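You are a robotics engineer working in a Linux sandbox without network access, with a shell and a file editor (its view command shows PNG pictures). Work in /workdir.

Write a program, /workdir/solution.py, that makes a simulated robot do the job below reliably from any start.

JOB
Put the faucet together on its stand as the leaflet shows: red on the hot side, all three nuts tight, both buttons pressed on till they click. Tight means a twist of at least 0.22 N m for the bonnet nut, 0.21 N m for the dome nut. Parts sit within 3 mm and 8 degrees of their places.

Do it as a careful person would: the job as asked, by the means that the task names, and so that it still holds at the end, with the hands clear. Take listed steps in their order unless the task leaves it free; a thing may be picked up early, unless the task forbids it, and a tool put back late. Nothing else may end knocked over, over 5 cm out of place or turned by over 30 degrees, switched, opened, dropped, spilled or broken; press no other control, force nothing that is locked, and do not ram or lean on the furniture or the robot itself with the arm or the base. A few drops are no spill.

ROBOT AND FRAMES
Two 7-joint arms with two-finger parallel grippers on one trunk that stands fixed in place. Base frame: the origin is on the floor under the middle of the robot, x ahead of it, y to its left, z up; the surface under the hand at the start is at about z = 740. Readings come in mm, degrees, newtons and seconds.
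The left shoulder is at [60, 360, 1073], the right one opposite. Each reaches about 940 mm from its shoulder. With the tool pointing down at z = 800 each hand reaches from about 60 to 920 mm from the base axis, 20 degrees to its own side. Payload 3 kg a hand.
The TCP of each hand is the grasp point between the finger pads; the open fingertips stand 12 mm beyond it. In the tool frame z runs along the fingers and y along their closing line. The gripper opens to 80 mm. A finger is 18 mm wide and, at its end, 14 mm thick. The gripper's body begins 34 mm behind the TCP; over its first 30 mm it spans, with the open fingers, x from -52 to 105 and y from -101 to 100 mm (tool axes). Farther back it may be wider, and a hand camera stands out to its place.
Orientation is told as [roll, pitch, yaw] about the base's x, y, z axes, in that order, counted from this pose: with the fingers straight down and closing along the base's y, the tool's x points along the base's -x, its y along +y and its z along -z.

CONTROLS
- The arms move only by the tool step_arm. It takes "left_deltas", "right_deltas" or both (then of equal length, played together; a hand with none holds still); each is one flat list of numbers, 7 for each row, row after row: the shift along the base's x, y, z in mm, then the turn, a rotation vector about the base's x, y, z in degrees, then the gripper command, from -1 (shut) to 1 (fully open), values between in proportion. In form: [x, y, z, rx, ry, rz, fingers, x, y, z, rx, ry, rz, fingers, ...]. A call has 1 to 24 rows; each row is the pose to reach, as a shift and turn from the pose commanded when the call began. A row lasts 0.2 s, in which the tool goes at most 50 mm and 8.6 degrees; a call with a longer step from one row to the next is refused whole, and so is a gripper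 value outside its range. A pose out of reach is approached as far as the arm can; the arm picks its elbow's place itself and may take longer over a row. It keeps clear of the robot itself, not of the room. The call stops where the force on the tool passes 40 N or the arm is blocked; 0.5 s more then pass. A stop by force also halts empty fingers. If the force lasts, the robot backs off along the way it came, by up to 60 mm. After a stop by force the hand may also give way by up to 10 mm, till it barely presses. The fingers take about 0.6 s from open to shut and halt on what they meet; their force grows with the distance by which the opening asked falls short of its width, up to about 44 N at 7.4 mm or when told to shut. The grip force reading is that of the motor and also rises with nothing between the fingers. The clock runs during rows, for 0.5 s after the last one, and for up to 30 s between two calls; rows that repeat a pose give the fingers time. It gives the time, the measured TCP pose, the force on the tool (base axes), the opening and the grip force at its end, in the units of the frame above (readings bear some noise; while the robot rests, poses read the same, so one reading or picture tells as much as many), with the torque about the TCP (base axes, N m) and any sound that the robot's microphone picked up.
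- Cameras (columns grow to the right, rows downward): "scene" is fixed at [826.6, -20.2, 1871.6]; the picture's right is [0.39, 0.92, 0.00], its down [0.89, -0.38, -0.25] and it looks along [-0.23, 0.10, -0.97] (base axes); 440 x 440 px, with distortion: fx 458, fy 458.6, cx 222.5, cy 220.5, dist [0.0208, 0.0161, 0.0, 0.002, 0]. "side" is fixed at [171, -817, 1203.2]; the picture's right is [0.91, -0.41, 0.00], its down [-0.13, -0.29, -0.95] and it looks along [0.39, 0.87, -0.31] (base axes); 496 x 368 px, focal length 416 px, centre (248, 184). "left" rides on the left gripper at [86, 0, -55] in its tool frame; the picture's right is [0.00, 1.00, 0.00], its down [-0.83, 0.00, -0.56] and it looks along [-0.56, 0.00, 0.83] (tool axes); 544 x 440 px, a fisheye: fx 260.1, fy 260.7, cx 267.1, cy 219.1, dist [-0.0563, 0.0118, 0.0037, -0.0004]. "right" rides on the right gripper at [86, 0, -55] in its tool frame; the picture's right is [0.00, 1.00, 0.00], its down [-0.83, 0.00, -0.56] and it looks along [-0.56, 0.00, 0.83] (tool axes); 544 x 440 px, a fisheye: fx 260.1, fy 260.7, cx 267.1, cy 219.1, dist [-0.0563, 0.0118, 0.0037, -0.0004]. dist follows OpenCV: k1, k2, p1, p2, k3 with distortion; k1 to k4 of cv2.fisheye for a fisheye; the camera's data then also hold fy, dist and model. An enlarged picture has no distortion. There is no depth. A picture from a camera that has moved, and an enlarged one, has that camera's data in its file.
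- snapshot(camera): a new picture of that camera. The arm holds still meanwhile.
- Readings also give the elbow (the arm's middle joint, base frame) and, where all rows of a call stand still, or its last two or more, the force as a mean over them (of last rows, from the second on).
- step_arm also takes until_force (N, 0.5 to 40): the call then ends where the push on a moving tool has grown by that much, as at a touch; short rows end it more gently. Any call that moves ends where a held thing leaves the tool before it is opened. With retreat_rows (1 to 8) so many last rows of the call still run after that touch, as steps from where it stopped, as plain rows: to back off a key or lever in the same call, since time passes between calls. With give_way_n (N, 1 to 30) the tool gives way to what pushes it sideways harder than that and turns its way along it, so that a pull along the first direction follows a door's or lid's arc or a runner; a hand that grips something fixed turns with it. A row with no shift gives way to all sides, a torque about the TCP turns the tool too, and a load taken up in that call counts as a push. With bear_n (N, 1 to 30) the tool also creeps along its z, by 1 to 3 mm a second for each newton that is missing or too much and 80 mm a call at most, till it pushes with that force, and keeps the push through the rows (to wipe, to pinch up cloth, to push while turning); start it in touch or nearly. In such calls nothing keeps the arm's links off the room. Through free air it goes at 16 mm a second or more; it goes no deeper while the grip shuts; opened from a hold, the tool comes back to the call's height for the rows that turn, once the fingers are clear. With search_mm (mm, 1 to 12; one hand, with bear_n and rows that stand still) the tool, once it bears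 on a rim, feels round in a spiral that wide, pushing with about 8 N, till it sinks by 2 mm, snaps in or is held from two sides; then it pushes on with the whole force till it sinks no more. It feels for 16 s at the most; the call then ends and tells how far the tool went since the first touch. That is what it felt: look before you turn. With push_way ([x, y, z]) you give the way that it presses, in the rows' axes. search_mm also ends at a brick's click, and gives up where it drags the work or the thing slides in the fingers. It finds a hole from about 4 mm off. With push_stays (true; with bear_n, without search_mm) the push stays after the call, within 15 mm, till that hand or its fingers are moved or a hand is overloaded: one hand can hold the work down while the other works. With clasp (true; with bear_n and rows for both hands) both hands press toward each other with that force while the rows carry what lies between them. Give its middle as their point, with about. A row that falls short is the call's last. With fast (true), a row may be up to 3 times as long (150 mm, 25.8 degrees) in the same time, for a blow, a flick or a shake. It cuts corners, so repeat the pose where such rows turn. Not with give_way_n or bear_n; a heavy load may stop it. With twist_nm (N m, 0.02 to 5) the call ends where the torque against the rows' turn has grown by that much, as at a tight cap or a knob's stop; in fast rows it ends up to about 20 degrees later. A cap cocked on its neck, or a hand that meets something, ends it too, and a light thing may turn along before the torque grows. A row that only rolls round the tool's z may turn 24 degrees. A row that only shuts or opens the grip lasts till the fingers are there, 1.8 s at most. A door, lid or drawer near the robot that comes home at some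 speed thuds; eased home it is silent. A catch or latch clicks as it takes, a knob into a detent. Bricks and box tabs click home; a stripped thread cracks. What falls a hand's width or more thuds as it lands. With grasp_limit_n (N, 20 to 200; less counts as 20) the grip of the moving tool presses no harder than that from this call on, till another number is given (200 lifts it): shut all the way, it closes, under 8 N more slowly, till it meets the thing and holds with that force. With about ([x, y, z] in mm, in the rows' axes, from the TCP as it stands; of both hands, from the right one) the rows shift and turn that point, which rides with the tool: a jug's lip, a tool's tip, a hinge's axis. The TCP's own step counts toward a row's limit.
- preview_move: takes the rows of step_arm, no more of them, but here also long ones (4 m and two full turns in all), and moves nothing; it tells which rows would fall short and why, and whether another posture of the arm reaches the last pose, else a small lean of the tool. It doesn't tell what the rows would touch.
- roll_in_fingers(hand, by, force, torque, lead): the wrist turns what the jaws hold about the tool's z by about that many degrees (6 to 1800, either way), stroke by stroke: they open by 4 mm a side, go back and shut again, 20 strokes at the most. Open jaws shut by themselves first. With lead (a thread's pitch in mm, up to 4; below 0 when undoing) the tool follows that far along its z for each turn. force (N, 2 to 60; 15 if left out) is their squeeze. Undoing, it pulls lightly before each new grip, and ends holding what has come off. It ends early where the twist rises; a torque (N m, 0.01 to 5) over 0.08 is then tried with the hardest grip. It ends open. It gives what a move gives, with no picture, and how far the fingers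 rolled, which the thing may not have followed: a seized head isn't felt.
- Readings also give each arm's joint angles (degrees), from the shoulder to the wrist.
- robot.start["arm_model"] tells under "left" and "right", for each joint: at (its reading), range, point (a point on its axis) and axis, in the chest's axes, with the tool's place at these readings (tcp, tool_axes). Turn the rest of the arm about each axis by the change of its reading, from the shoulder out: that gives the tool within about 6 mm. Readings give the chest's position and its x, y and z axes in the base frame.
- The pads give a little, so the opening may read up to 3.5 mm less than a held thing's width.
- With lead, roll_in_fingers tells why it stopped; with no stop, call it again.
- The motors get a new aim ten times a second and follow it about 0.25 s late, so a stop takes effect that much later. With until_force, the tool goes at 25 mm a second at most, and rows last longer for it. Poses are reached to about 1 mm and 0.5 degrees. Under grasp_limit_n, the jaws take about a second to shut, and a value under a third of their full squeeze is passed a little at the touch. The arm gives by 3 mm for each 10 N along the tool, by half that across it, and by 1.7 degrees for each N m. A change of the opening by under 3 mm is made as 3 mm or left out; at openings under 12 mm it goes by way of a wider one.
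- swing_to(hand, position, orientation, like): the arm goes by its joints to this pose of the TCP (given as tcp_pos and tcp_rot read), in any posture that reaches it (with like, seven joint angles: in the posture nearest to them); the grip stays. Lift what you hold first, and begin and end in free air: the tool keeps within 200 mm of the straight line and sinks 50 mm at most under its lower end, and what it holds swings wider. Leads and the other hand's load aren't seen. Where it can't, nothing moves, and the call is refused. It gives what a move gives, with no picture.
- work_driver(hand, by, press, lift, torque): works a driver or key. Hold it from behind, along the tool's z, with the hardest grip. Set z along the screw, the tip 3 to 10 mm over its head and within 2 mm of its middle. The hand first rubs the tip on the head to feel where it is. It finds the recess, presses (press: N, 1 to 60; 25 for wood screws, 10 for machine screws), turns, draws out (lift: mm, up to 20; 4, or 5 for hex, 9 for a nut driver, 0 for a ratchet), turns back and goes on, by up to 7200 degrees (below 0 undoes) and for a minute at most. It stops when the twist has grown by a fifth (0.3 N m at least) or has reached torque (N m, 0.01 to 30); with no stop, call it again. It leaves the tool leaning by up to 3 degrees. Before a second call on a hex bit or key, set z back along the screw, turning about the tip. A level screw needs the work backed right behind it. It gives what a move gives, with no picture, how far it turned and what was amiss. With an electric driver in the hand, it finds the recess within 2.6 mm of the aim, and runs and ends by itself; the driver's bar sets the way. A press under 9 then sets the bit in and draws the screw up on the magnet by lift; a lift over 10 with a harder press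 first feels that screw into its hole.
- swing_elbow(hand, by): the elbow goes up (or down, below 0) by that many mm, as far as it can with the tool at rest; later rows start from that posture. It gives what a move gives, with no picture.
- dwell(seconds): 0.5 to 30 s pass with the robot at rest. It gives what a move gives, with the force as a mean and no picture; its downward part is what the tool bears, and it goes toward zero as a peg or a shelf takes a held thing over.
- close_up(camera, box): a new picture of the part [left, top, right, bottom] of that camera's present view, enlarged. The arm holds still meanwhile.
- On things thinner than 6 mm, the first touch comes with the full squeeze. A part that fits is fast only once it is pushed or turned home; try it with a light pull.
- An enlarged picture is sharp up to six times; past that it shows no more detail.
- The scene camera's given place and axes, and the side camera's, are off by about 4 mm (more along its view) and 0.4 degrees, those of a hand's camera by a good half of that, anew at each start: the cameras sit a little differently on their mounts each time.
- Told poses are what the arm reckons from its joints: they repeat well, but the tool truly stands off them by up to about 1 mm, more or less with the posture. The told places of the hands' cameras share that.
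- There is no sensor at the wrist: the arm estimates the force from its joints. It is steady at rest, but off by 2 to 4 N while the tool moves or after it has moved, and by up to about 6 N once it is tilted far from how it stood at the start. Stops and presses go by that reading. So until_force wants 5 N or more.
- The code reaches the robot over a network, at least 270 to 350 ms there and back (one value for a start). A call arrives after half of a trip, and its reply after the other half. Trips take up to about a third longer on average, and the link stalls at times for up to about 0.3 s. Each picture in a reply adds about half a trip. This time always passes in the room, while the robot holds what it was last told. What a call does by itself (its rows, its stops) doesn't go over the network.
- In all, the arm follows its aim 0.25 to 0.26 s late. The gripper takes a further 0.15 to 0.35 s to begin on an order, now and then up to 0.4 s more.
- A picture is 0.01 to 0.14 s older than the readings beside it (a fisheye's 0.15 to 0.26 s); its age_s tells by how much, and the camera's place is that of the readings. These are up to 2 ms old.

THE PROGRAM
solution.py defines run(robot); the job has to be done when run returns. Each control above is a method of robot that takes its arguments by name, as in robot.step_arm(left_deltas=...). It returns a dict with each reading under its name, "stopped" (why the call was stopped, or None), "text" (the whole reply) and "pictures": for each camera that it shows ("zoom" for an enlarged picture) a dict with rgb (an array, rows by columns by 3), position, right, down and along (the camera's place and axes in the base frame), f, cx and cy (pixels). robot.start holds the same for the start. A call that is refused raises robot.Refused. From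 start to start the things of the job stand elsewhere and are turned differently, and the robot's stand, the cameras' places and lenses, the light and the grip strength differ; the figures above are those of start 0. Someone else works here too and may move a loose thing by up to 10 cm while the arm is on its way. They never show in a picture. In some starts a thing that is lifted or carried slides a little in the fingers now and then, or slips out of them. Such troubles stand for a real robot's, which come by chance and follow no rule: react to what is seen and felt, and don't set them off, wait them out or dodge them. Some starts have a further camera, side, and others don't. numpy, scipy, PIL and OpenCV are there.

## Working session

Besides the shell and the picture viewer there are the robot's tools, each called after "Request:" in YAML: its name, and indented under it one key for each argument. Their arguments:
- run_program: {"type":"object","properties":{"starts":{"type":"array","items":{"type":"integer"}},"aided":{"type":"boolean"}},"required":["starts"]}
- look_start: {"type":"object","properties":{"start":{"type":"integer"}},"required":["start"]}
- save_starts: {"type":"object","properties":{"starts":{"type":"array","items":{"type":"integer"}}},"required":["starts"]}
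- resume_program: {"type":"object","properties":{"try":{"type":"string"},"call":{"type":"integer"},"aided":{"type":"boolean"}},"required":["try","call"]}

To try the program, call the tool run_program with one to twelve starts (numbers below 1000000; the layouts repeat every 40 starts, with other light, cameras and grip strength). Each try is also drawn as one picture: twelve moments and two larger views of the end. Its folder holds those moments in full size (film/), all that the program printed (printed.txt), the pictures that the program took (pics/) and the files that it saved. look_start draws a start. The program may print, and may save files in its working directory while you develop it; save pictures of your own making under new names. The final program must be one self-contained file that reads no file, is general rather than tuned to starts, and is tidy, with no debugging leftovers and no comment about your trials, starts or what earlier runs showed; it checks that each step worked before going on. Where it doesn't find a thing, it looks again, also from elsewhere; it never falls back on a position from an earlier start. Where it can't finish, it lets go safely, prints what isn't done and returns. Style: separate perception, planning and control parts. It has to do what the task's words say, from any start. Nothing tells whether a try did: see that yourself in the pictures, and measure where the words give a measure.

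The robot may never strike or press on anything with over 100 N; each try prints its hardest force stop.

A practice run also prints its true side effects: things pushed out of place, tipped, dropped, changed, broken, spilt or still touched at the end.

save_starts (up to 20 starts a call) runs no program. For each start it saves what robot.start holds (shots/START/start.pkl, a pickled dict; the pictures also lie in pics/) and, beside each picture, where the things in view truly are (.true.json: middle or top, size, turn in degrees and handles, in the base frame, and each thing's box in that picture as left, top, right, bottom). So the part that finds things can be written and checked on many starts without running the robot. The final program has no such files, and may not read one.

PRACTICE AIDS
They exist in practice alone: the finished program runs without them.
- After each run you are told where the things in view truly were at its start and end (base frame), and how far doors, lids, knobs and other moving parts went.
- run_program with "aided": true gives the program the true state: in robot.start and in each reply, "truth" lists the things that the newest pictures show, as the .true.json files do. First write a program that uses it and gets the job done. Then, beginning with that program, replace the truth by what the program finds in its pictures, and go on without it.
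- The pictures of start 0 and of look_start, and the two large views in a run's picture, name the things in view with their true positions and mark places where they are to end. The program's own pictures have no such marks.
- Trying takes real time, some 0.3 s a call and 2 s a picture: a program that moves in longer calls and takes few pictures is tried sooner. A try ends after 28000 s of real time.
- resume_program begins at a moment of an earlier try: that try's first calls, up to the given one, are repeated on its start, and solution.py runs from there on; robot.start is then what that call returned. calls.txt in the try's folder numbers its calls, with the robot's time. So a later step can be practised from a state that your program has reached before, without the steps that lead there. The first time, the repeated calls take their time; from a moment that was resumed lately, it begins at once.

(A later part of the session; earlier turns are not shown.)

```bash
cd /workdir/dev; ls; wc -l p*.py
```

```text
base0.py
base1.py
build.py
cal.pkl
data.py
drops.py
e1.py
e2.py
e3.py
e4.py
e5.py
e50.py
e51.py
e52.py
e53.py
e54.py
e55.py
e56.py
e6.py
ed.py
fit0.py
fk.py
harness.py
lib.py
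meas.py
mkscenes.py
off.py
p1_geometry.py
p2_shapes.py
p3_perception.py
p4_planning.py
p5_control.py
p6_job.py
rep.sh
rv.py
scenes.pkl
slides.py
smoke.py
stands.txt
summ.sh
t1.py
t10.py
t11.py
t12.py
t13.py
t14.py
t15.py
t16.py
t17.py
t2.py
t20.py
t21.py
t22.py
t23.py
t3.py
t30.py
t31.py
t32.py
t33.py
t34.py
t4.py
t5.py
t6.py
t7.py
t8.py
t9.py
viz.py
x1.py
x2.py
x3.py
x40.py
xfull.py
   175 p1_geometry.py
   248 p2_shapes.py
   496 p3_perception.py
   526 p4_planning.py
   218 p5_control.py
   414 p6_job.py
  2077 total
```

```bash
cd /workdir/dev; cat p1_geometry.py p2_shapes.py
```

```text
"""Put a two-handle faucet together on its stand, in the leaflet's order.

Parts of the program: geometry, shapes (the parts' drawings), perception (finding
shapes in the hand cameras' pictures), planning (grasps that are free and in reach),
control (the arms' motions) and the job's steps.  Units: mm, degrees, N and N m.
"""
from contextlib import suppress
from dataclasses import dataclass, field, replace
from functools import cached_property

import cv2
import numpy as np
from scipy.spatial import cKDTree
from scipy.spatial.transform import Rotation

# ======================================================================== geometry

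X, Y, Z = np.eye(3)
TOOL_DOWN = np.diag([-1.0, 1.0, -1.0])


def unit(v):
    v = np.asarray(v, float)
    return v / np.maximum(np.linalg.norm(v, axis=-1, keepdims=True), 1e-9)


def turn(rotvec):
    """The rotation matrix of a rotation vector in degrees."""
    return Rotation.from_rotvec(rotvec, degrees=True).as_matrix()


def rotvec_of(rotation):
    return Rotation.from_matrix(rotation).as_rotvec(degrees=True)


def turn_between(a, b):
    """The least rotation that takes direction a to direction b."""
    axis = np.cross(a, b)
    return turn(unit(axis) * np.degrees(np.arctan2(np.linalg.norm(axis), np.dot(a, b))))


def frame(position=(0, 0, 0), rotation=None):
    pose = np.eye(4)
    pose[:3, 3] = position
    if rotation is not None:
        pose[:3, :3] = rotation
    return pose


def inverse(pose):
    return frame(-pose[:3, 3] @ pose[:3, :3], pose[:3, :3].T)


def carry(pose, points):
    """Points of a frame, told in that frame's parent."""
    return np.asarray(points, float) @ pose[:3, :3].T + pose[:3, 3]


def shifted(pose, shift):
    return frame(pose[:3, 3] + shift, pose[:3, :3])


def at_height(pose, z):
    return shifted(pose, Z * (z - pose[2, 3]))


def heading(direction):
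    return np.degrees(np.arctan2(direction[1], direction[0]))


def tilt_of(pose):
    return np.degrees(np.arccos(np.clip(pose[2, 2], -1, 1)))


def apart(a, b):
    """The level distance between two poses."""
    return np.linalg.norm(a[:2, 3] - b[:2, 3])


def alike(a, b, distance, angle):
    """Whether two poses are within a level distance and an angle of each other."""
    return apart(a, b) < distance and np.linalg.norm(rotvec_of(a[:3, :3] @ b[:3, :3].T)) < angle


def wrap(angle, period=360.0):
    return (angle + period / 2) % period - period / 2


def ramp(value, low, high):
    return np.clip((value - low) / (high - low), 0, 1)


class Cylinder:
    def __init__(self, start, end, radius):
        self.start, self.end, self.radius = np.array(start, float), np.array(end, float), radius
        self.length = np.linalg.norm(self.end - self.start)
        self.axis = unit(self.end - self.start)
        bulge = radius * np.sqrt(np.maximum(1 - self.axis ** 2, 0))
        self.bounds = np.minimum(self.start, self.end) - bulge, np.maximum(self.start, self.end) + bulge

    def distance(self, points):
        offset = points - (self.start + self.end) / 2
        along = offset @ self.axis
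        out = np.sqrt(np.maximum(np.sum(offset ** 2, -1) - along ** 2, 0)) - self.radius
        past = np.abs(along) - self.length / 2
        return np.hypot(np.maximum(out, 0), np.maximum(past, 0)) + np.minimum(np.maximum(out, past), 0)

    def skin(self, spacing):
        rings = [(self.radius, z) for z in np.linspace(0, self.length, int(self.length / spacing) + 2)]
        rings += [(r, z) for r in np.arange(1, self.radius, spacing) for z in (0, self.length)]
        points = np.vstack([circle(r, z, count=max(6, int(6.3 * r / spacing)))[0] for r, z in rings])
        return carry(frame(self.start, turn_between(Z, self.axis)), points)

    def outline(self, eye):
        """The two straight edges that an eye sees at the cylinder's sides."""
        toward = eye - self.start - self.axis * ((eye - self.start) @ self.axis)
        near = min(self.radius / max(np.linalg.norm(toward), 1e-6), 1.0)
        across = np.cross(self.axis, unit(toward)) * np.sqrt(1 - near ** 2)
        sides = [self.radius * (unit(toward) * near + way * across) for way in (1, -1)]
        return [line(self.start + side, self.end + side, 2.5) for side in sides]


class Box:
    def __init__(self, low, high):
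        self.bounds = self.low, self.high = np.array(low, float), np.array(high, float)

    def distance(self, points):
        past = np.maximum(self.low - points, points - self.high)
        return np.linalg.norm(np.maximum(past, 0), axis=-1) + np.minimum(past.max(-1), 0)

    def skin(self, spacing):
        ticks = [np.linspace(a, b, int((b - a) / spacing) + 2) for a, b in zip(self.low, self.high)]
        points = np.stack(np.meshgrid(*ticks), -1).reshape(-1, 3)
        return points[self.distance(points) > -1e-6]


def line(start, end, spacing=4.0):
    """An edge, as points and their tangents."""
    start, end = np.array(start, float), np.array(end, float)
    count = max(2, int(np.linalg.norm(end - start) / spacing))
    steps = (np.arange(count)[:, None] + 0.5) / count
    return start + steps * (end - start), np.tile(unit(end - start), (count, 1))


def loop(points):
    return points, unit(np.roll(points, -1, 0) - np.roll(points, 1, 0))


def circle(radius, z, x=0.0, y=0.0, count=36, lobes=0, depth=0.0):
    angle = (np.arange(count) + 0.5) * 2 * np.pi / count
    radius = radius - depth * (1 + np.cos(lobes * angle)) / 2
    return loop(np.stack([x + radius * np.cos(angle), y + radius * np.sin(angle), z + 0 * angle], 1))


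def rectangle(x0, x1, y0, y1, z, spacing=4.0, corner=0.0):
    return [line((x0 + corner, y, z), (x1 - corner, y, z), spacing) for y in (y0, y1)] + \
           [line((x, y0 + corner, z), (x, y1 - corner, z), spacing) for x in (x0, x1)]


def patch(x0, x1, y0, y1, z, spacing=3.0):
    """Points that fill a level rectangle."""
    xs, ys = np.meshgrid(np.arange(x0 + 1, x1, spacing), np.arange(y0 + 1, y1, spacing))
    return np.stack([xs.ravel(), ys.ravel(), np.full(xs.size, float(z))], 1)


def band(inner, outer, z, x=0.0, y=0.0):
    """Points that fill a level ring."""
    return np.vstack([circle(r, z, x, y, max(8, int(3 * r)))[0] for r in np.arange(inner, outer + 0.1, 1.5)])


def border(x0, x1, y0, y1, z):
    """Points just outside a level rectangle."""
    return np.vstack([edge[0] for gap in (4, 7) for edge in rectangle(x0 - gap, x1 + gap, y0 - gap, y1 + gap, z)])


# ========================================================================== shapes

TABLE_Z = 740.0
DECK_HEIGHT = 50.0
VALVE_Y, VALVE_TOP, POST_TOP, ROD_X = 51.0, 30.0, 75.0, 22.0


@dataclass(eq=False)
class Shape:
    """A rigid thing in its own frame: z is up and 0 at its foot."""
    name: str
    solids: list
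    edges: list = field(default_factory=list)      # sharp edges, as points and tangents
    barrels: list = field(default_factory=list)    # cylinders whose sides show as edges
    paint: list = field(default_factory=list)      # (colour, weight, points); below 0: not that colour
    period: float = 0.0                            # it looks the same after this turn; 0 if round
    rests: tuple = (frame(),)                      # its poses when it lies at the table's origin
    spacing: float = 4.0                           # of the points that stand for its surface
    leans: bool = False                            # it is long enough to lie half on something else
    tumbled_from: 'Shape' = None                   # the part of which this is the look when it has fallen over

    @property
    def part(self):
        return self.tumbled_from or self

    @property
    def round(self):
        """Whether it hardly matters how it is turned about its z."""
        return self.period <= 90

    @cached_property
    def skin(self):
        return np.vstack([solid.skin(self.spacing) for solid in self.solids])

    @cached_property
    def middle(self):
        """The middle of its main colour, else of its body."""
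        points = self.paint[0][2] if self.paint else self.skin
        return (points.min(0) + points.max(0)) / 2

    @cached_property
    def height(self):
        return self.skin[:, 2].max()

    @cached_property
    def radius(self):
        return np.linalg.norm(self.skin[:, :2], axis=1).max()

    @cached_property
    def span(self):
        """How far round its middle a picture of it should reach."""
        return np.abs(self.skin - self.middle).max() + 14

    def distance(self, points):
        return np.min([solid.distance(points) for solid in self.solids], axis=0)

    def outline(self, eye):
        curves = self.edges + [edge for barrel in self.barrels for edge in barrel.outline(eye)]
        return np.vstack([curve[0] for curve in curves]), np.vstack([curve[1] for curve in curves])


def upright(radius, low, high, x=0.0, y=0.0):
    return Cylinder((x, y, low), (x, y, high), radius)


def disc_paint(colour, inner, outer, z):
    return [(colour, 1.0, band(inner + 1.5, outer - 1.5, z)), (colour, -1.0, band(outer + 4, outer + 7, z))]


def make_stand():
    """Its origin is where the post meets the deck; the hot side is +y and the spout points to -x."""
    valves = [upright(13.8, 0, VALVE_TOP, y=y) for y in (VALVE_Y, -VALVE_Y)]
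    hot, cold = (-40.5, -29.7, 34.2, 67.9, 0), (-40.5, -29.7, -67.9, -34.2, 0)
    deck = (-42.2, 46, -100, 100, 0)
    blank = patch(*deck, spacing=5)
    return Shape(
        'stand',
        [Box((-42.2, -100, -10), (46, 100, 0)), Box((-35, -90, -46), (39, 90, -10)),
         Box((-52, -115, -50), (52, 115, -45)), upright(7.9, 0, 63), upright(5, 63, POST_TOP), *valves],
        rectangle(*deck) + rectangle(*hot, 2) + rectangle(*cold, 2),
        [upright(7.8, 14, 58)] + [upright(13.75, 13, 27, y=y) for y in (VALVE_Y, -VALVE_Y)],
        [('white', 0.6, blank[(np.abs(blank[:, 0] - 2) > 22) | (np.abs(blank[:, 1]) > 75)]),
         ('white', -0.6, border(*deck)), ('red', 0.25, patch(*hot)), ('blue', 0.25, patch(*cold)),
         ('brass', 0.2, np.vstack([band(1, 9, 0, y=y) for y in (VALVE_Y, 0, -VALVE_Y)]))],
        360, (frame(Z * DECK_HEIGHT),))


def make_strip(name, colour, thickness, ribs=()):
    """The gasket and the deck plate: the origin is the middle hole, and the small hole lies at +x."""
    holes = [(14.7, 0, VALVE_Y), (14.7, 0, -VALVE_Y), (8.7, 0, 0), (4.0, ROD_X, 0)]
    outer = (-24, 31, -83, 83, thickness)
    face = patch(-22, 30, -78, 79, thickness)
    for radius, x, y in holes:
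        face = face[np.hypot(face[:, 0] - x, face[:, 1] - y) > radius + 1.5]
    return Shape(
        name, [Box((-24, -83, 0), (31, 83, thickness)), *ribs],
        rectangle(*outer, corner=16) + [circle(r, thickness, x, y, 32 if r > 5 else 20) for r, x, y in holes],
        [], [(colour, 1.0, face), (colour, -0.5, border(*outer)),
             (colour, -0.5, np.vstack([band(1, 10, thickness, y=y) for y in (VALVE_Y, -VALVE_Y)]))],
        360, leans=True)


def make_cartridge(colour):
    return Shape(
        colour + ' cartridge', [upright(9.9, 0, 20), upright(4, 20, 59)],
        [circle(9.8, 19.3), circle(3.9, 58.2, count=16)],
        [upright(9.9, 9, 19), upright(4, 24, 57)], disc_paint(colour, 2.5, 10, 16))


def make_button(colour):
    return Shape(colour + ' button', [upright(10.9, 0, 9.3), upright(9.4, 9.3, 11)],
                 [circle(9.4, 11), circle(10.9, 9.3), circle(10.9, 4.8), circle(10.9, 0)],
                 [upright(10.9, 1, 9)], disc_paint(colour, -0.5, 11, 9))


def make_spout():
    """Its origin is under the hub; the outlet is at -x and the lift rod's guide at +x."""
    bends = [(-13, 0, 29.3), (-60, 0, 50.5), (-95, 0, 55.7), (-105, 0, 38)]
    tubes = [Cylinder(a, b, 9.8) for a, b in zip(bends, bends[1:])]
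    solids = [upright(15, 0, 49), upright(7.5, 0, 19, ROD_X), *tubes]
    plane = patch(-130, 45, -15, 85, 0, 2.0)[:, [0, 2, 1]]
    gap = np.min([solid.distance(plane) for solid in solids], axis=0)
    rests = tuple(frame(Z * 15, turn(Y * -3.3) @ turn(X * way)) for way in (90, -90))
    return Shape(
        'spout', solids, [circle(15, 0), circle(15, 49), circle(8.1, 49, count=24),
                          circle(7.5, 0, ROD_X, count=16), circle(7.5, 19, ROD_X, count=16)],
        solids, [('pale', 1.0, plane[gap < -3]), ('pale', -1.0, plane[(gap > 3) & (gap < 9)])], 360, rests, leans=True)


STAND = make_stand()
GASKET = make_strip('gasket', 'black', 3)
PLATE = make_strip('deck plate', 'pale', 9, [Box((18, y - 1.5, 9), (30, y + 1.5, 14)) for y in (-10, 10)])
SEAT = Shape('valve seat', [upright(9.9, 0, 10)], [circle(9.8, 9.7), circle(9.8, 0.3), circle(4.9, 10, count=20)],
             [upright(9.9, 1, 9)], disc_paint('black', 3, 10, 6))
CARTRIDGES = {colour: make_cartridge(colour) for colour in ('red', 'blue')}
BONNET = Shape('bonnet nut', [upright(17, 0, 16)],
               [circle(18, 15.7, count=72, lobes=12, depth=1.2), circle(5.3, 15.7, count=24)],
               [], disc_paint('brass', 6, 17, 16), 30)
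SPOUT = make_spout()
DOME = Shape('dome nut', [upright(14, 0, 14.8), upright(11, 14.8, 18)],
             [circle(11, 18), circle(14, 14.8), circle(13.8, 0)], [], disc_paint('pale', -0.5, 13, 16))
SLEEVE = Shape('trim sleeve', [upright(22.4, 0, 30)], [circle(22.2, 29.8, count=60), circle(5.3, 30, count=24)],
               [], disc_paint('pale', 6, 22, 30))
HANDLE = Shape('handle', [upright(20.5, 0, 24)],
               [circle(21, 23.8, count=64, lobes=8, depth=1.2), circle(4.5, 24, count=24)],
               [], disc_paint('pale', 5, 20, 24), 45)
BUTTONS = {colour: make_button(colour) for colour in ('red', 'blue')}
ROD = Shape('lift rod', [upright(2.6, 0, 100.7), upright(7.3, 100.7, 113.5), upright(5.5, 113.5, 116)],
            [circle(2.6, 0), circle(7.3, 100.7), circle(7.3, 113.5), circle(5.5, 116)],
            [upright(2.6, 2, 98), upright(7.3, 102, 113)])
ROD_TIP = Shape('rod tip', ROD.solids, [circle(2.6, 0, count=24)], [upright(2.6, 0.5, 14)])
PAST_ROD_TIP = Shape('past the rod tip', ROD.solids, [], [upright(2.6, -14, -3)])
ROD_SOCKET = np.array([55.0, 0.0, 12.0])
HOLDER = Shape('rod holder', [Box((-75, -30, 0), (75, 30, 10)), upright(12, 10, 38, ROD_SOCKET[0]),
                              upright(7, 10, 33, -20.5)],
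               [*rectangle(-75, 75, -30, 30, 10), circle(12, 38, ROD_SOCKET[0]), circle(7, 33, -20.5)], [],
               [('dark', 1.0, patch(-74, 75, -29, 30, 10)), ('dark', -1.0, border(-75, 75, -30, 30, 10))], 360)
RACK = Shape('rack', [Box((-75, -50, 0), (75, 50, 6))] + [Box((-75, y - 5, 6), (75, y + 5, 18)) for y in (-30, 30)],
             rectangle(-75, 75, -50, 50, 6) + [edge for y in (-30, 30) for edge in rectangle(-75, 75, y - 5, y + 5, 18)],
             [], [('brass', 1.0, patch(-74, 75, -49, 50, 8)), ('brass', -1.0, border(-75, 75, -50, 50, 8))], 180)
LEAFLET = Shape('leaflet', [Box((0, -210, 0), (4, 210, 300))],
                [line((0, -210, 0), (0, 210, 0), 8)] + [line((0, y, 0), (0, y, 90)) for y in (-210, 210)], [],
                [('white', 1.0, patch(2, 14, -205, 205, 0)[:, [2, 1, 0]]),
                 ('white', -0.7, patch(-28, -6, -205, 205, 0)[:, [2, 1, 0]]),
                 ('white', -0.3, np.vstack([patch(2, 14, y, y + 24, 0) for y in (-240, 216)])[:, [2, 1, 0]])],
                360, (frame(Z * 2, turn(Y * 35)),), spacing=12)

LOOSE_PARTS = {GASKET: 1, PLATE: 1, SEAT: 2, CARTRIDGES['red']: 1, CARTRIDGES['blue']: 1, BONNET: 2, SPOUT: 1,
               DOME: 1, SLEEVE: 2, HANDLE: 2, BUTTONS['red']: 1, BUTTONS['blue']: 1, ROD: 1}

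# The edges that show at a round part's foot, and its colour.
FEET = {SEAT: ([circle(4.9, 0, count=20)], 'black'),
        BONNET: ([circle(18, 0.3, count=72, lobes=12, depth=1.2), circle(14.7, 0, count=48)], 'brass'),
        DOME: ([circle(14, 0), circle(5, 0, count=24)], 'pale'),
        SLEEVE: ([circle(22.2, 0.2, count=60), circle(20, 0, count=60)], 'pale'),
        HANDLE: ([circle(21, 0.2, count=64, lobes=8, depth=1.2), circle(4.5, 0, count=24)], 'pale'),
        ROD: ([], 'pale'), **{shape: ([circle(9.8, 0.3)], colour) for colour, shape in CARTRIDGES.items()},
        **{shape: ([circle(4.3, 0, count=30)], colour) for colour, shape in BUTTONS.items()}}


def on_its_side(shape):
    foot, colour = FEET[shape]
    plane = patch(-shape.radius - 9, shape.radius + 9, -9, shape.height + 9, 0, 1.0)[:, [0, 2, 1]]
    gap, stem = shape.distance(plane), (plane[:, 2] > 20) & (shape in CARTRIDGES.values())
    paint = [(colour, 1.0, plane[(gap < -1.2) & ~stem]), (colour, -1.0, plane[(gap > 3) & (gap < 7)])]
    if stem.any():
        paint = [(colour, 0.6, paint[0][2]), ('brass', 0.6, plane[(gap < -1.2) & stem]), paint[1]]
    rest = frame(Z * 2.6, turn(X * 87.3)) if shape is ROD else frame(Z * shape.radius, turn(X * 90))
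    return replace(shape, edges=shape.edges + foot, barrels=shape.solids, paint=paint, period=360, rests=(rest,),
                   leans=shape is ROD, tumbled_from=shape)


def upside_down(shape):
    foot, colour = FEET[shape]
    return replace(shape, edges=foot + [circle(10.9, 0)] * (shape in BUTTONS.values()), barrels=[],
                   paint=disc_paint(colour, 4, shape.radius, 2), rests=(frame(Z * shape.height, turn(X * 180)),),
                   tumbled_from=shape)


ON_ITS_SIDE = {shape: on_its_side(shape) for shape in FEET}
UPSIDE_DOWN = {shape: upside_down(shape) for shape in (BONNET, DOME, SLEEVE, *BUTTONS.values())}
EITHER_WAY_UP = (SEAT, HANDLE)


def looks_of(part):
    """The shapes that a part may show on the table."""
    return [part] * (part is not ROD) + [forms[part] for forms in (ON_ITS_SIDE, UPSIDE_DOWN) if part in forms]


@dataclass(eq=False)
class Thing:
    shape: Shape
    pose: np.ndarray
    score: float = 0.0

    @property
    def position(self):
        return self.pose[:3, 3]

    @property
    def skin(self):
        return carry(self.pose, self.shape.skin)

    @property
    def middle(self):
        return carry(self.pose, self.shape.middle)

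    def distance(self, points):
        return self.shape.distance(carry(inverse(self.pose), points))


FINGERTIP = 12.0
PALM = [Box((-20, -101, -62), (20, 101, -35)), Box((-29, -102, -112), (29, 102, -62)),
        Box((-53, -15, -86), (-28, 15, -45)), Box((73, -16, -88), (111, 16, -49)), Box((28, -8, -102), (76, 8, -70)),
        upright(55, -260, -112)]


def gripper(opening):
    """The hand's shape in the tool frame."""
    fingers = []
    for way in (1, -1):
        for width, inner, outer, back, front in ((9, 0, 14.5, -9, FINGERTIP), (10.5, 6, 21, -18, -9),
                                                 (11, 10, 27, -36, -18)):
            near, far = sorted(way * (opening / 2 + y) for y in (inner, outer))
            fingers.append(Box((-width, near, back), (width, far, front)))
    return Shape('gripper', fingers + PALM)
```

```bash
cd /workdir/dev; cat p3_perception.py
```

```text
# ====================================================================== perception

EDGE_CONTRAST = 1.6     # grey levels a pixel: weaker slopes are grain


class Camera:
    """What has been learned about a hand's camera."""

    def __init__(self):
        self.mount = frame()                        # its true place in the frame that it is told to have
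        self.table_colour = np.full(3, 128.0)


def pose_of_picture(picture):
    return frame(picture['position'], np.stack([picture[key] for key in ('right', 'down', 'along')], 1))


class View:
    """An enlarged picture (so without distortion), with the hand that took it."""

    def __init__(self, picture, camera, hand=None):
        self.rgb = picture['rgb'].astype(np.float32)
        self.told = pose_of_picture(picture)
        self.focal, self.centre = picture['f'], np.array([picture['cx'], picture['cy']])
        self.camera, self.hand = camera, hand
        self.size = np.array(self.rgb.shape[1::-1])

    @property
    def pose(self):
        return self.told @ self.camera.mount

    @property
    def eye(self):
        return self.pose[:3, 3]

    @cached_property
    def smooth(self):
        return cv2.GaussianBlur(self.rgb, (0, 0), 0.9)

    @cached_property
    def slopes(self):
        soft = cv2.GaussianBlur(self.rgb, (0, 0), 1.5)
        return [cv2.Sobel(soft, -1, dx, 1 - dx, scale=1 / 8) for dx in (1, 0)]

    @cached_property
    def colours(self):
        """How much each pixel is of each colour, judged against the green table."""
        r, g, b = np.log((cv2.GaussianBlur(self.rgb, (0, 0), 1.2) + 8) / (self.camera.table_colour + 8)).T
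        warm, cool, light = (r - g).T, (b - g).T, np.maximum(np.maximum(r, g), b).T
        red = ramp(warm + 0.8 * np.minimum(cool, 0), 0.3, 0.55)
        blue = ramp(cool - warm, 0.25, 0.5)
        brass = ramp(-cool, 0.17, 0.33) * (1 - red)
        black = ramp(-light, 0.7, 1.0) * (1 - brass) * (1 - red) * (1 - blue)
        plain = np.clip(1 - red - blue - brass - black, 0, 1)
        grey = ramp(warm + 0.3 * cool, 0.0, 0.13) * plain
        maps = dict(red=red, blue=blue, brass=brass, black=black,
                    pale=np.maximum(grey, ramp(light, 0.15, 0.5) * plain),
                    white=grey * ramp(light, -0.1, 0.15), dark=grey * ramp(-light, 0.05, 0.25) + black,
                    green=plain - grey)
        return {name: np.ascontiguousarray(value, np.float32) for name, value in maps.items()}

    def project(self, points):
        """The pixels of points of the base frame, and the size of a pixel there."""
        local = carry(inverse(self.pose), points)
        depth = np.maximum(local[..., 2:], 1e-3)
        return self.centre + self.focal * local[..., :2] / depth, depth[..., 0] / self.focal

    def margin(self, pixels):
        return np.minimum(pixels, self.size - 1 - pixels).min(-1)

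    def shows(self, point, margin=10):
        return self.margin(self.project(point)[0]) > margin

    def hidden(self, points, screens, owner=None):
        """Which of the points lie behind one of the screens, the thing that they belong to, or the hand."""
        steps = np.geomspace(0.8, 130, 36)[None, :, None]
        rays = points[:, None] + steps * unit(self.eye - points)[:, None]
        blocked = np.zeros(len(points), bool)
        for thing in screens:
            blocked |= (thing.distance(rays) < 0.05 * steps[..., 0] - 0.5).any(1)
        if owner is not None:
            blocked |= (owner.distance(rays) < -0.25).any(1)
        if self.hand is not None:
            lengths = np.minimum(np.arange(50, 140, 2.5), np.linalg.norm(points - self.eye, axis=1)[:, None] - 0.8)
            local = carry(inverse(self.hand.pose), self.eye + lengths[..., None] * unit(points - self.eye)[:, None])
            blocked |= np.min([solid.distance(local) for solid in self.hand.shape.solids[:7]], axis=(0, 2)) < 0.5
        return blocked


def sample(image, pixels):
    pixels = np.clip(pixels, -1e4, 1e4).astype(np.float32)
    return cv2.remap(image, pixels[..., 0], pixels[..., 1], cv2.INTER_LINEAR, borderMode=cv2.BORDER_REPLICATE)


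class Trace:
    """The visible edges of a thing, as they should lie in one view."""

    def __init__(self, view, thing, screens=()):
        self.view = view
        points, tangents = thing.shape.outline(carry(inverse(thing.pose), view.eye))
        seen = view.margin(view.project(carry(thing.pose, points))[0]) > 4
        seen[seen] = ~view.hidden(carry(thing.pose, points[seen]), screens, thing)
        self.own, self.tangents = points[seen], tangents[seen]
        self.place(thing.pose)

    def place(self, pose):
        self.points = carry(pose, self.own)
        self.pixels, self.scale = self.view.project(self.points)
        self.along = unit(self.view.project(self.points + 0.1 * self.tangents @ pose[:3, :3].T)[0] - self.pixels)
        self.normals = np.stack([-self.along[:, 1], self.along[:, 0]], 1)
        # How far each edge moves across itself in the picture (in mm at its depth) as its point moves.
        camera = self.view.pose[:3, :3]
        slant = np.sum(self.normals * (self.pixels - self.view.centre), 1) / self.view.focal
        self.pull = np.column_stack([self.normals, -slant]) @ camera.T

    def measure(self, reach):
        """How far (mm) across each edge the picture's own edge lies, and whether there is one."""
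        span = max(2.0, reach / np.median(self.scale))
        steps = np.arange(-np.ceil(span) - 1.5, np.ceil(span) + 1.6, 0.5)
        across = self.pixels[:, None] + self.normals[:, None] * steps[None, :, None]
        profile = sum(sample(self.view.smooth, across + k * self.along[:, None]) for k in (-2, -1, 0, 1, 2)) / 5
        slope = np.linalg.norm(profile[:, 2:] - profile[:, :-2], axis=2) / np.sqrt(3)
        before, middle, after = slope[:, :-2], slope[:, 1:-1], slope[:, 2:]
        steps = steps[2:-2]
        peaks = np.sqrt(middle) * (middle >= np.maximum(before, after)) * np.exp(-0.5 * (steps / span) ** 2)
        pick = np.arange(len(peaks)), peaks.argmax(1)
        bend = np.minimum(before[pick] - 2 * middle[pick] + after[pick], -1e-6)
        offset = steps[pick[1]] + 0.25 * (before[pick] - after[pick]) / bend
        return offset * self.scale, (peaks[pick] > 0) & (middle[pick] > EDGE_CONTRAST)

    def agreement(self):
        """For each point, how well an edge of the picture lies on it: 0 to 1."""
        offset, found = self.measure(0.8)
        return found * np.exp(-0.5 * (offset / np.maximum(0.35, 0.6 * self.scale)) ** 2)

    def support(self, shifts):
        """The summed strength of the picture's edges under the trace, for each shift of the thing."""
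        pixels = self.view.project(self.points + shifts[:, None])[0]
        slope = sum(sample(image, pixels) * self.normals[:, k, None] for k, image in enumerate(self.view.slopes))
        return np.tanh(np.linalg.norm(slope, axis=2) / 8).sum(1)


def traces_of(thing, views, screens=()):
    return [trace for trace in (Trace(view, thing, screens) for view in views) if len(trace.own) >= 8]


def small_move(change):
    return frame(change[:3], turn(change[3:]))


def levers(pull, arms, axes):
    return np.hstack([pull @ axes, np.radians(np.cross(arms, pull)) @ axes])


def fit(thing, views, slack, screens=(), reach=2.5, pivot=None, camera=None):
    """The thing moved till its edges lie on the pictures' edges; its score tells how well they do.

    slack is how far it may plausibly be off: three shifts and three turns in the pivot's frame.
    Given a camera (the one that took the views), its mount is fitted along with the thing.
    """
    slack = np.maximum(np.concatenate([slack, [2.5, 2.5, 2.5, 0.3, 0.3, 0.3] if camera else []]), 1e-3)
    change, result = np.zeros(len(slack)), Thing(thing.shape, thing.pose)
    pivot = frame(thing.position) if pivot is None else pivot
    traces = traces_of(result, views, screens)
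    for round_, now in enumerate(np.geomspace(reach, 0.5, 8)):
        if round_ == 4:
            traces = traces_of(result, views, screens)
        if not traces:
            return result
        rows, misses, weights, tolerances = [], [], [], []
        for trace in traces:
            offset, found = trace.measure(now)
            row = levers(trace.pull, trace.points - pivot[:3, 3], pivot[:3, :3])
            if camera:
                row = np.hstack([row, -levers(trace.pull, trace.points - trace.view.eye, trace.view.pose[:3, :3])])
            rows.append(row)
            misses.append(offset)
            weights.append(found * min(1.0, 30 / len(offset)) / (0.06 + 0.3 * trace.scale) ** 2)
            tolerances.append(np.maximum(now / 3, 0.4 * trace.scale))
        rows, misses, weights, tolerances = map(np.concatenate, (rows, misses, weights, tolerances))
        step = np.zeros(len(slack))
        for _ in range(6):
            trust = weights / (1 + ((misses - rows @ step) / tolerances) ** 2)
            step = np.linalg.solve(rows.T @ (rows * trust[:, None]) + np.diag(slack ** -2.0),
                                   rows.T @ (trust * misses) - change / slack ** 2)
        change += step
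        result.pose = pivot @ small_move(change[:6]) @ inverse(pivot) @ thing.pose
        if camera:
            camera.mount = small_move(change[6:])
        for trace in traces:
            trace.place(result.pose)
    agreement = np.concatenate([trace.agreement() for trace in traces])
    result.score = agreement.sum() / max(len(agreement), 30)
    return result


def confirms(view, thing, screens=()):
    """The share of a thing's edges that a view bears out; 1 if it shows too few of them to tell."""
    trace = Trace(view, thing, screens)
    return trace.agreement().mean() if len(trace.own) >= 25 else 1.0


def slide_onto_edges(thing, views, shifts, screens=()):
    """The thing at that one of the shifts where the most edges lie under its own."""
    traces = traces_of(thing, views, screens)
    if not traces:
        return Thing(thing.shape, thing.pose)
    support = sum(trace.support(shifts) for trace in traces) / max(30, sum(len(trace.own) for trace in traces))
    return Thing(thing.shape, shifted(thing.pose, shifts[support.argmax()]), support.max())


def grid(first, second, span, spacing):
    """Shifts that fill a square along two directions."""
    ticks = np.arange(-span, span + 1e-6, spacing)
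    return (ticks[:, None, None] * first + ticks[None, :, None] * second).reshape(-1, 3)


def paint_score(thing, views, screens=()):
    """How well the colours in the views suit the thing: about 1 at best."""
    total = 0.0
    for colour, weight, points in thing.shape.paint:
        points = carry(thing.pose, points[::len(points) // 80 + 1])
        values = []
        for view in views:
            pixels = view.project(points)[0]
            seen = (view.margin(pixels) > 1) & ~view.hidden(points, screens)
            values.append(sample(view.colours[colour], pixels[None])[0][seen])
        values = np.concatenate(values)
        total += weight * (values.mean() if len(values) else 0.0)
    return total


def centred(shape, pose):
    """The pose, shifted so that the shape's middle lies over the origin."""
    return shifted(pose, -carry(pose, shape.middle) * (X + Y))


class Mosaic:
    """The views' colours, laid out on level planes as if seen from straight above."""

    low, high, spacing = np.array([180.0, -760.0]), np.array([1060.0, 760.0]), 2.5

    def __init__(self, views):
        self.views = views
        ticks = [np.arange(a, b, self.spacing) for a, b in zip(self.low, self.high)]
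        self.cells = np.stack(np.meshgrid(*ticks, [0.0], indexing='ij'), -1)[:, :, 0]
        self.planes = {}

    def layer(self, colour, z):
        z = 8 * round(z / 8)
        if z not in self.planes:
            cells, looks = self.cells + Z * z, []
            for view in self.views:
                pixels = view.project(cells)[0].astype(np.float32)
                weight = ramp(view.margin(pixels), 0, 15) * unit(view.eye - cells)[..., 2] ** 10
                looks.append((view, pixels, weight.astype(np.float32)))
            self.planes[z] = looks
        looks = self.planes[z]
        return sum(sample(view.colours[colour], pixels) * weight for view, pixels, weight in looks) / \
            np.maximum(sum(weight for _, _, weight in looks), 1e-6)

    @cached_property
    def table(self):
        """The cells that lie well inside the table's edges."""
        green = cv2.morphologyEx((self.layer('green', TABLE_Z) > 0.4).astype(np.uint8), cv2.MORPH_OPEN, np.ones((9, 9)))
        if not green.any():
            return green == 0
        return cv2.erode(cv2.fillConvexPoly(green, cv2.convexHull(cv2.findNonZero(green)), 1), np.ones((21, 21))) > 0

    def candidates(self, shape, count, known=(), floor=TABLE_Z):
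        """The poses on a level floor, clear of known things, at which the colours suit the shape best."""
        best = np.full(self.cells.shape[:2], -np.inf)
        chosen, poses = np.zeros(best.shape, int), []
        height = carry(shape.rests[0], shape.middle)[2]
        layers = {colour: self.layer(colour, floor + height) for colour in {entry[0] for entry in shape.paint}}
        for rest in shape.rests:
            for yaw in [0] if shape.round else np.arange(0, shape.period, 5):
                pose = frame(rotation=turn(Z * yaw)) @ centred(shape, rest)
                score = sum(cv2.filter2D(layer, -1, self.kernel(shape, pose, colour), borderType=cv2.BORDER_CONSTANT)
                            for colour, layer in layers.items())
                chosen[score > best] = len(poses)
                best = np.maximum(best, score)
                poses.append(pose)
        best[~self.table] = -np.inf
        best -= 0.5 * self.footprints(known, floor)
        found = []
        for _ in range(count):
            cell = np.unravel_index(best.argmax(), best.shape)
            if best[cell] < 0.15:
                break
            found.append(Thing(shape, shifted(poses[chosen[cell]], self.cells[cell] + Z * floor), best[cell]))
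            best[np.linalg.norm(self.cells - self.cells[cell], axis=2) < min(shape.radius + 4, 30)] = -np.inf
        return found

    def footprints(self, things, floor):
        """The cells over which one of the things stands higher than a floor."""
        taken = np.zeros(self.cells.shape[:2], np.uint8)
        for thing in things:
            for solid in thing.shape.solids:
                skin = carry(thing.pose, solid.skin(thing.shape.spacing))
                cells = np.rint((skin[skin[:, 2] > floor + 1, :2] - self.low) / self.spacing).astype(np.int32)
                if len(cells):
                    cv2.fillConvexPoly(taken, cv2.convexHull(cells[:, ::-1].copy()), 1)
        return taken

    def kernel(self, shape, pose, colour):
        entries = [(weight, np.rint(carry(pose, points)[:, :2] / self.spacing).astype(int))
                   for name, weight, points in shape.paint if name == colour]
        half = np.max([np.abs(cells).max(0) for _, cells in entries], axis=0)
        kernel = np.zeros(2 * half + 1, np.float32)
        for weight, cells in entries:
            np.add.at(kernel, tuple((cells + half).T), weight / len(cells))
        return kernel


def facing(views, thing, count=3):
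    """Those of the views that show a thing best."""
    shown = [view for view in views if view.shows(thing.middle)]
    return sorted(shown, key=lambda view: np.linalg.norm(view.eye - thing.middle))[:count]


def about_middle(thing, rotation):
    middle = thing.middle
    return Thing(thing.shape, frame(middle) @ frame(rotation=rotation) @ frame(-middle) @ thing.pose)


def rested(thing):
    """A thing raised or lowered till it touches the table."""
    return Thing(thing.shape, shifted(thing.pose, Z * (TABLE_Z - thing.skin[:, 2].min())))


def laid(shape, place, yaw=0.0):
    """A shape lying on the table with its middle over a place."""
    return Thing(shape, frame((*place[:2], TABLE_Z), turn(Z * yaw)) @ centred(shape, shape.rests[0]))


def at_rest(thing):
    """How a thing will lie once it is let go on the table: a list of one, or of none if that can't be told."""
    part, tilt = thing.shape.part, tilt_of(thing.pose)
    if part.round:
        forms = (part, ON_ITS_SIDE[part], part if part in EITHER_WAY_UP else UPSIDE_DOWN.get(part))
        form = forms[round(tilt / 90)]
        known = form in looks_of(part) and abs(wrap(tilt, 90)) < 18
        return [laid(form, carry(thing.pose, form.middle * Z), heading(thing.pose[:, 2]) + 90)] if known else []
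    ups = [thing.pose[:3, :3] @ rest[2, :3] for rest in part.rests]
    return [rested(about_middle(thing, turn_between(up, Z))) for up in ups if up[2] > 0.95]


def variants(guess):
    """The turns and leans that the colours alone can't tell from a guess."""
    shape = guess.shape
    if shape.round:
        return [about_middle(guess, turn(Z * shape.period * k / 3)) for k in range(3 if shape.period else 1)]
    yaws = (0, -3, 3) if shape is SPOUT or shape.period < 360 else (0, -3, 3, 180, 177, 183)
    if shape.part.round and not shape.leans:
        yaws = range(0, 360, 12)
    things = [about_middle(guess, turn(Z * yaw)) for yaw in yaws]
    if shape is PLATE:
        leans = [X * a for a in (-8, 8)] + [Y * a for a in (-20, -10, 10, 20)]
        things += [rested(about_middle(thing, turn(thing.pose[:3, :3] @ lean))) for thing in things for lean in leans]
    if shape is SPOUT:
        things += [rested(about_middle(thing, turn(np.cross(thing.pose[:3, 0], Z) * a)))
                   for thing in things for a in (-9, 9)]
    return things


def refit(thing, views, screens=(), reach=2.5):
    """A lying thing fitted to the views; its score is the product of its edges' and its colours'."""
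    shape = thing.shape
    lean = 5 if shape.leans else 0
    close = sum(np.linalg.norm(view.eye - thing.middle) < 250 for view in views)
    rise = 3 if shape.leans else 1.0 * (close > 1)
    thing = fit(thing, views, [4, 4, rise, lean, lean, 6 if shape.period else 0], screens, reach)
    if shape.paint:
        thing.score *= ramp(paint_score(thing, views, screens), 0.0, 0.45)
    return thing


def settle(guesses, views, screens=(), spread=6):
    """The best fit that lies near one of the guesses."""
    slid = [slide_onto_edges(guess, views, grid(X, Y, spread, 1.2), screens) for guess in guesses]
    slid.sort(key=lambda thing: -thing.score)
    return max((refit(thing, views, screens) for thing in slid[:4]), key=lambda thing: thing.score)


def relocate(thing, views, screens, doubtful):
    """A lying part fitted anew to close views; if it is doubtful, also as it would look had it fallen otherwise."""
    if thing.shape is ROD:
        return fit(thing, views, [1.5, 1.5, 0, 2, 2, 0], screens, reach=4)
    fits = [refit(thing, views, screens), settle(variants(thing), views, screens, 4)]
    fits += [settle(variants(laid(shape, thing.middle)), views, screens)
             for shape in looks_of(thing.shape.part) if doubtful and shape is not thing.shape]
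    return max(fits, key=lambda other: other.score - 0.06 * (other.pose[:3, 2] @ thing.pose[:3, 2] < 0.8))


def refit_held(thing, tool, view, screens):
    """A held part fitted to a view: as it was gripped or slid straight down, unless it has clearly moved more."""
    slid = fit(thing, [view], [0.1, 0.5, 1.5, 0, 0, 0], screens, pivot=tool)
    moved = fit(slid, [view], [1.5, 0.3, 1.5, 0, 0, 0], screens, pivot=tool)
    turned = fit(moved, [view], [1.5, 0.3, 1.5, 0.5, 4, 0.5], screens, pivot=tool)
    if not thing.shape.part.round:
        return turned
    return max((slid, 0), (moved, 0.12), (turned, 0.27), key=lambda entry: entry[0].score - entry[1])[0]


def find_tip(rod, tool, view, screens):
    """The held rod, turned about the fingers till its tip lies where the view shows its edges to end."""
    tip, past = (Trace(view, Thing(shape, rod.pose), screens) for shape in (ROD_TIP, PAST_ROD_TIP))
    if len(tip.own) < 18 or not len(past.own):
        return rod
    shifts = grid(np.cross(tool[:3, 1], rod.pose[:3, 2]), tool[:3, 1] / 3, 10, 0.33)
    support = tip.support(shifts) / len(tip.own) - 0.5 * past.support(shifts) / len(past.own)
    shift = shifts[np.argmax(support - 0.015 * np.linalg.norm(shifts, axis=1))]
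    swing = turn_between(rod.position - tool[:3, 3], rod.position + shift - tool[:3, 3])
    return Thing(rod.shape, frame(tool[:3, 3], swing) @ frame(-tool[:3, 3]) @ rod.pose, rod.score)


def overlap(a, b):
    return max(np.mean(b.distance(a.skin) < -1), np.mean(a.distance(b.skin) < -1)) > 0.15


def recognise(wanted, mosaic, known, least=0.3, floor=TABLE_Z, tumbled=False):
    """The wanted parts (with their numbers) as far as the mosaic's views show them clear of known things."""
    fits = []
    for part, number in wanted.items():
        for shape in looks_of(part) if tumbled else [part] * (part is not ROD):
            for guess in mosaic.candidates(shape, number + 3, known, floor):
                views = facing(mosaic.views, guess)
                if views:
                    fits.append(settle(variants(guess), views, known))
    found = []
    for thing in sorted(fits, key=lambda thing: -thing.score):
        part = thing.shape.part
        if thing.score > least and sum(other.shape.part is part for other in found) < wanted[part] \
                and not any(overlap(thing, other) for other in [*known, *found]):
            found.append(thing)
    return found


class Scene:
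    """What is known to be on the table."""

    def __init__(self):
        self.stand = {}         # its pose as each hand sees it
        self.furniture = []     # the leaflet, the rack and the rod's holder
        self.loose = []         # the parts that lie about
        self.built = []         # the parts on the stand, in its frame
        self.upset = False      # whether a part has been lost, so that it or others may have fallen over

    def things(self, side, without=None, built=None):
        """All things but one, as a hand sees them, with all or so many of the parts on the stand."""
        stand = self.stand[side]
        faucet = [Thing(STAND, stand)] + [Thing(part.shape, stand @ part.pose) for part in self.built[:built]]
        return [thing for thing in faucet + self.furniture + self.loose if thing is not without]

    def around(self, side, thing, span=150):
        """The other things that may hide one."""
        return [other for other in self.things(side, thing) if other.distance(thing.middle) < span]

    def lying(self, part):
        return [thing for thing in self.loose if thing.shape.part is part]

    def missing(self):
        """The parts whose places aren't known, with their numbers."""
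        known = [thing.shape.part for thing in self.loose + self.built]
        return {shape: number - known.count(shape) for shape, number in LOOSE_PARTS.items()
                if number > known.count(shape)}

    def take_stock(self, side, mosaic):
        """Forget the parts that the mosaic's views don't bear out; find the furniture and the unknown parts."""
        self.upset = bool(self.loose or self.built)
        self.loose = [thing for thing in self.loose if thing.shape is ROD
                      or refit(thing, facing(mosaic.views, thing), self.around(side, thing)).score > 0.38]
        if GASKET in self.missing():
            self.loose += recognise({GASKET: 1}, mosaic, self.things(side), floor=TABLE_Z + RACK.height)
        have = [thing.shape for thing in self.furniture]
        self.furniture += recognise({shape: 1 for shape in (LEAFLET, RACK, HOLDER) if shape not in have},
                                    mosaic, self.things(side))
        self.loose += recognise(self.missing(), mosaic, self.things(side), tumbled=self.upset)
        if ROD in self.missing():
            self.loose += [Thing(ROD, holder.pose @ frame(ROD_SOCKET)) for holder in self.furniture
                           if holder.shape is HOLDER]

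    def review(self, side, view):
        """Forget the parts that a view shows to be gone, and look in it for the missing ones."""
        count = len(self.loose)
        for thing in [thing for thing in self.loose if thing.shape is not ROD]:
            others = self.around(side, thing)
            spots = carry(thing.pose, thing.shape.paint[0][2][::7])
            if view.shows(spots, 15).all() and view.hidden(spots, others).mean() < 0.2:
                if refit(thing, [view], others).score < 0.2 and settle([thing], [view], others).score < 0.25:
                    self.loose.remove(thing)
        if len(self.loose) < count:
            self.loose += recognise(self.missing(), Mosaic([view]), self.things(side), 0.45, tumbled=self.upset)
```

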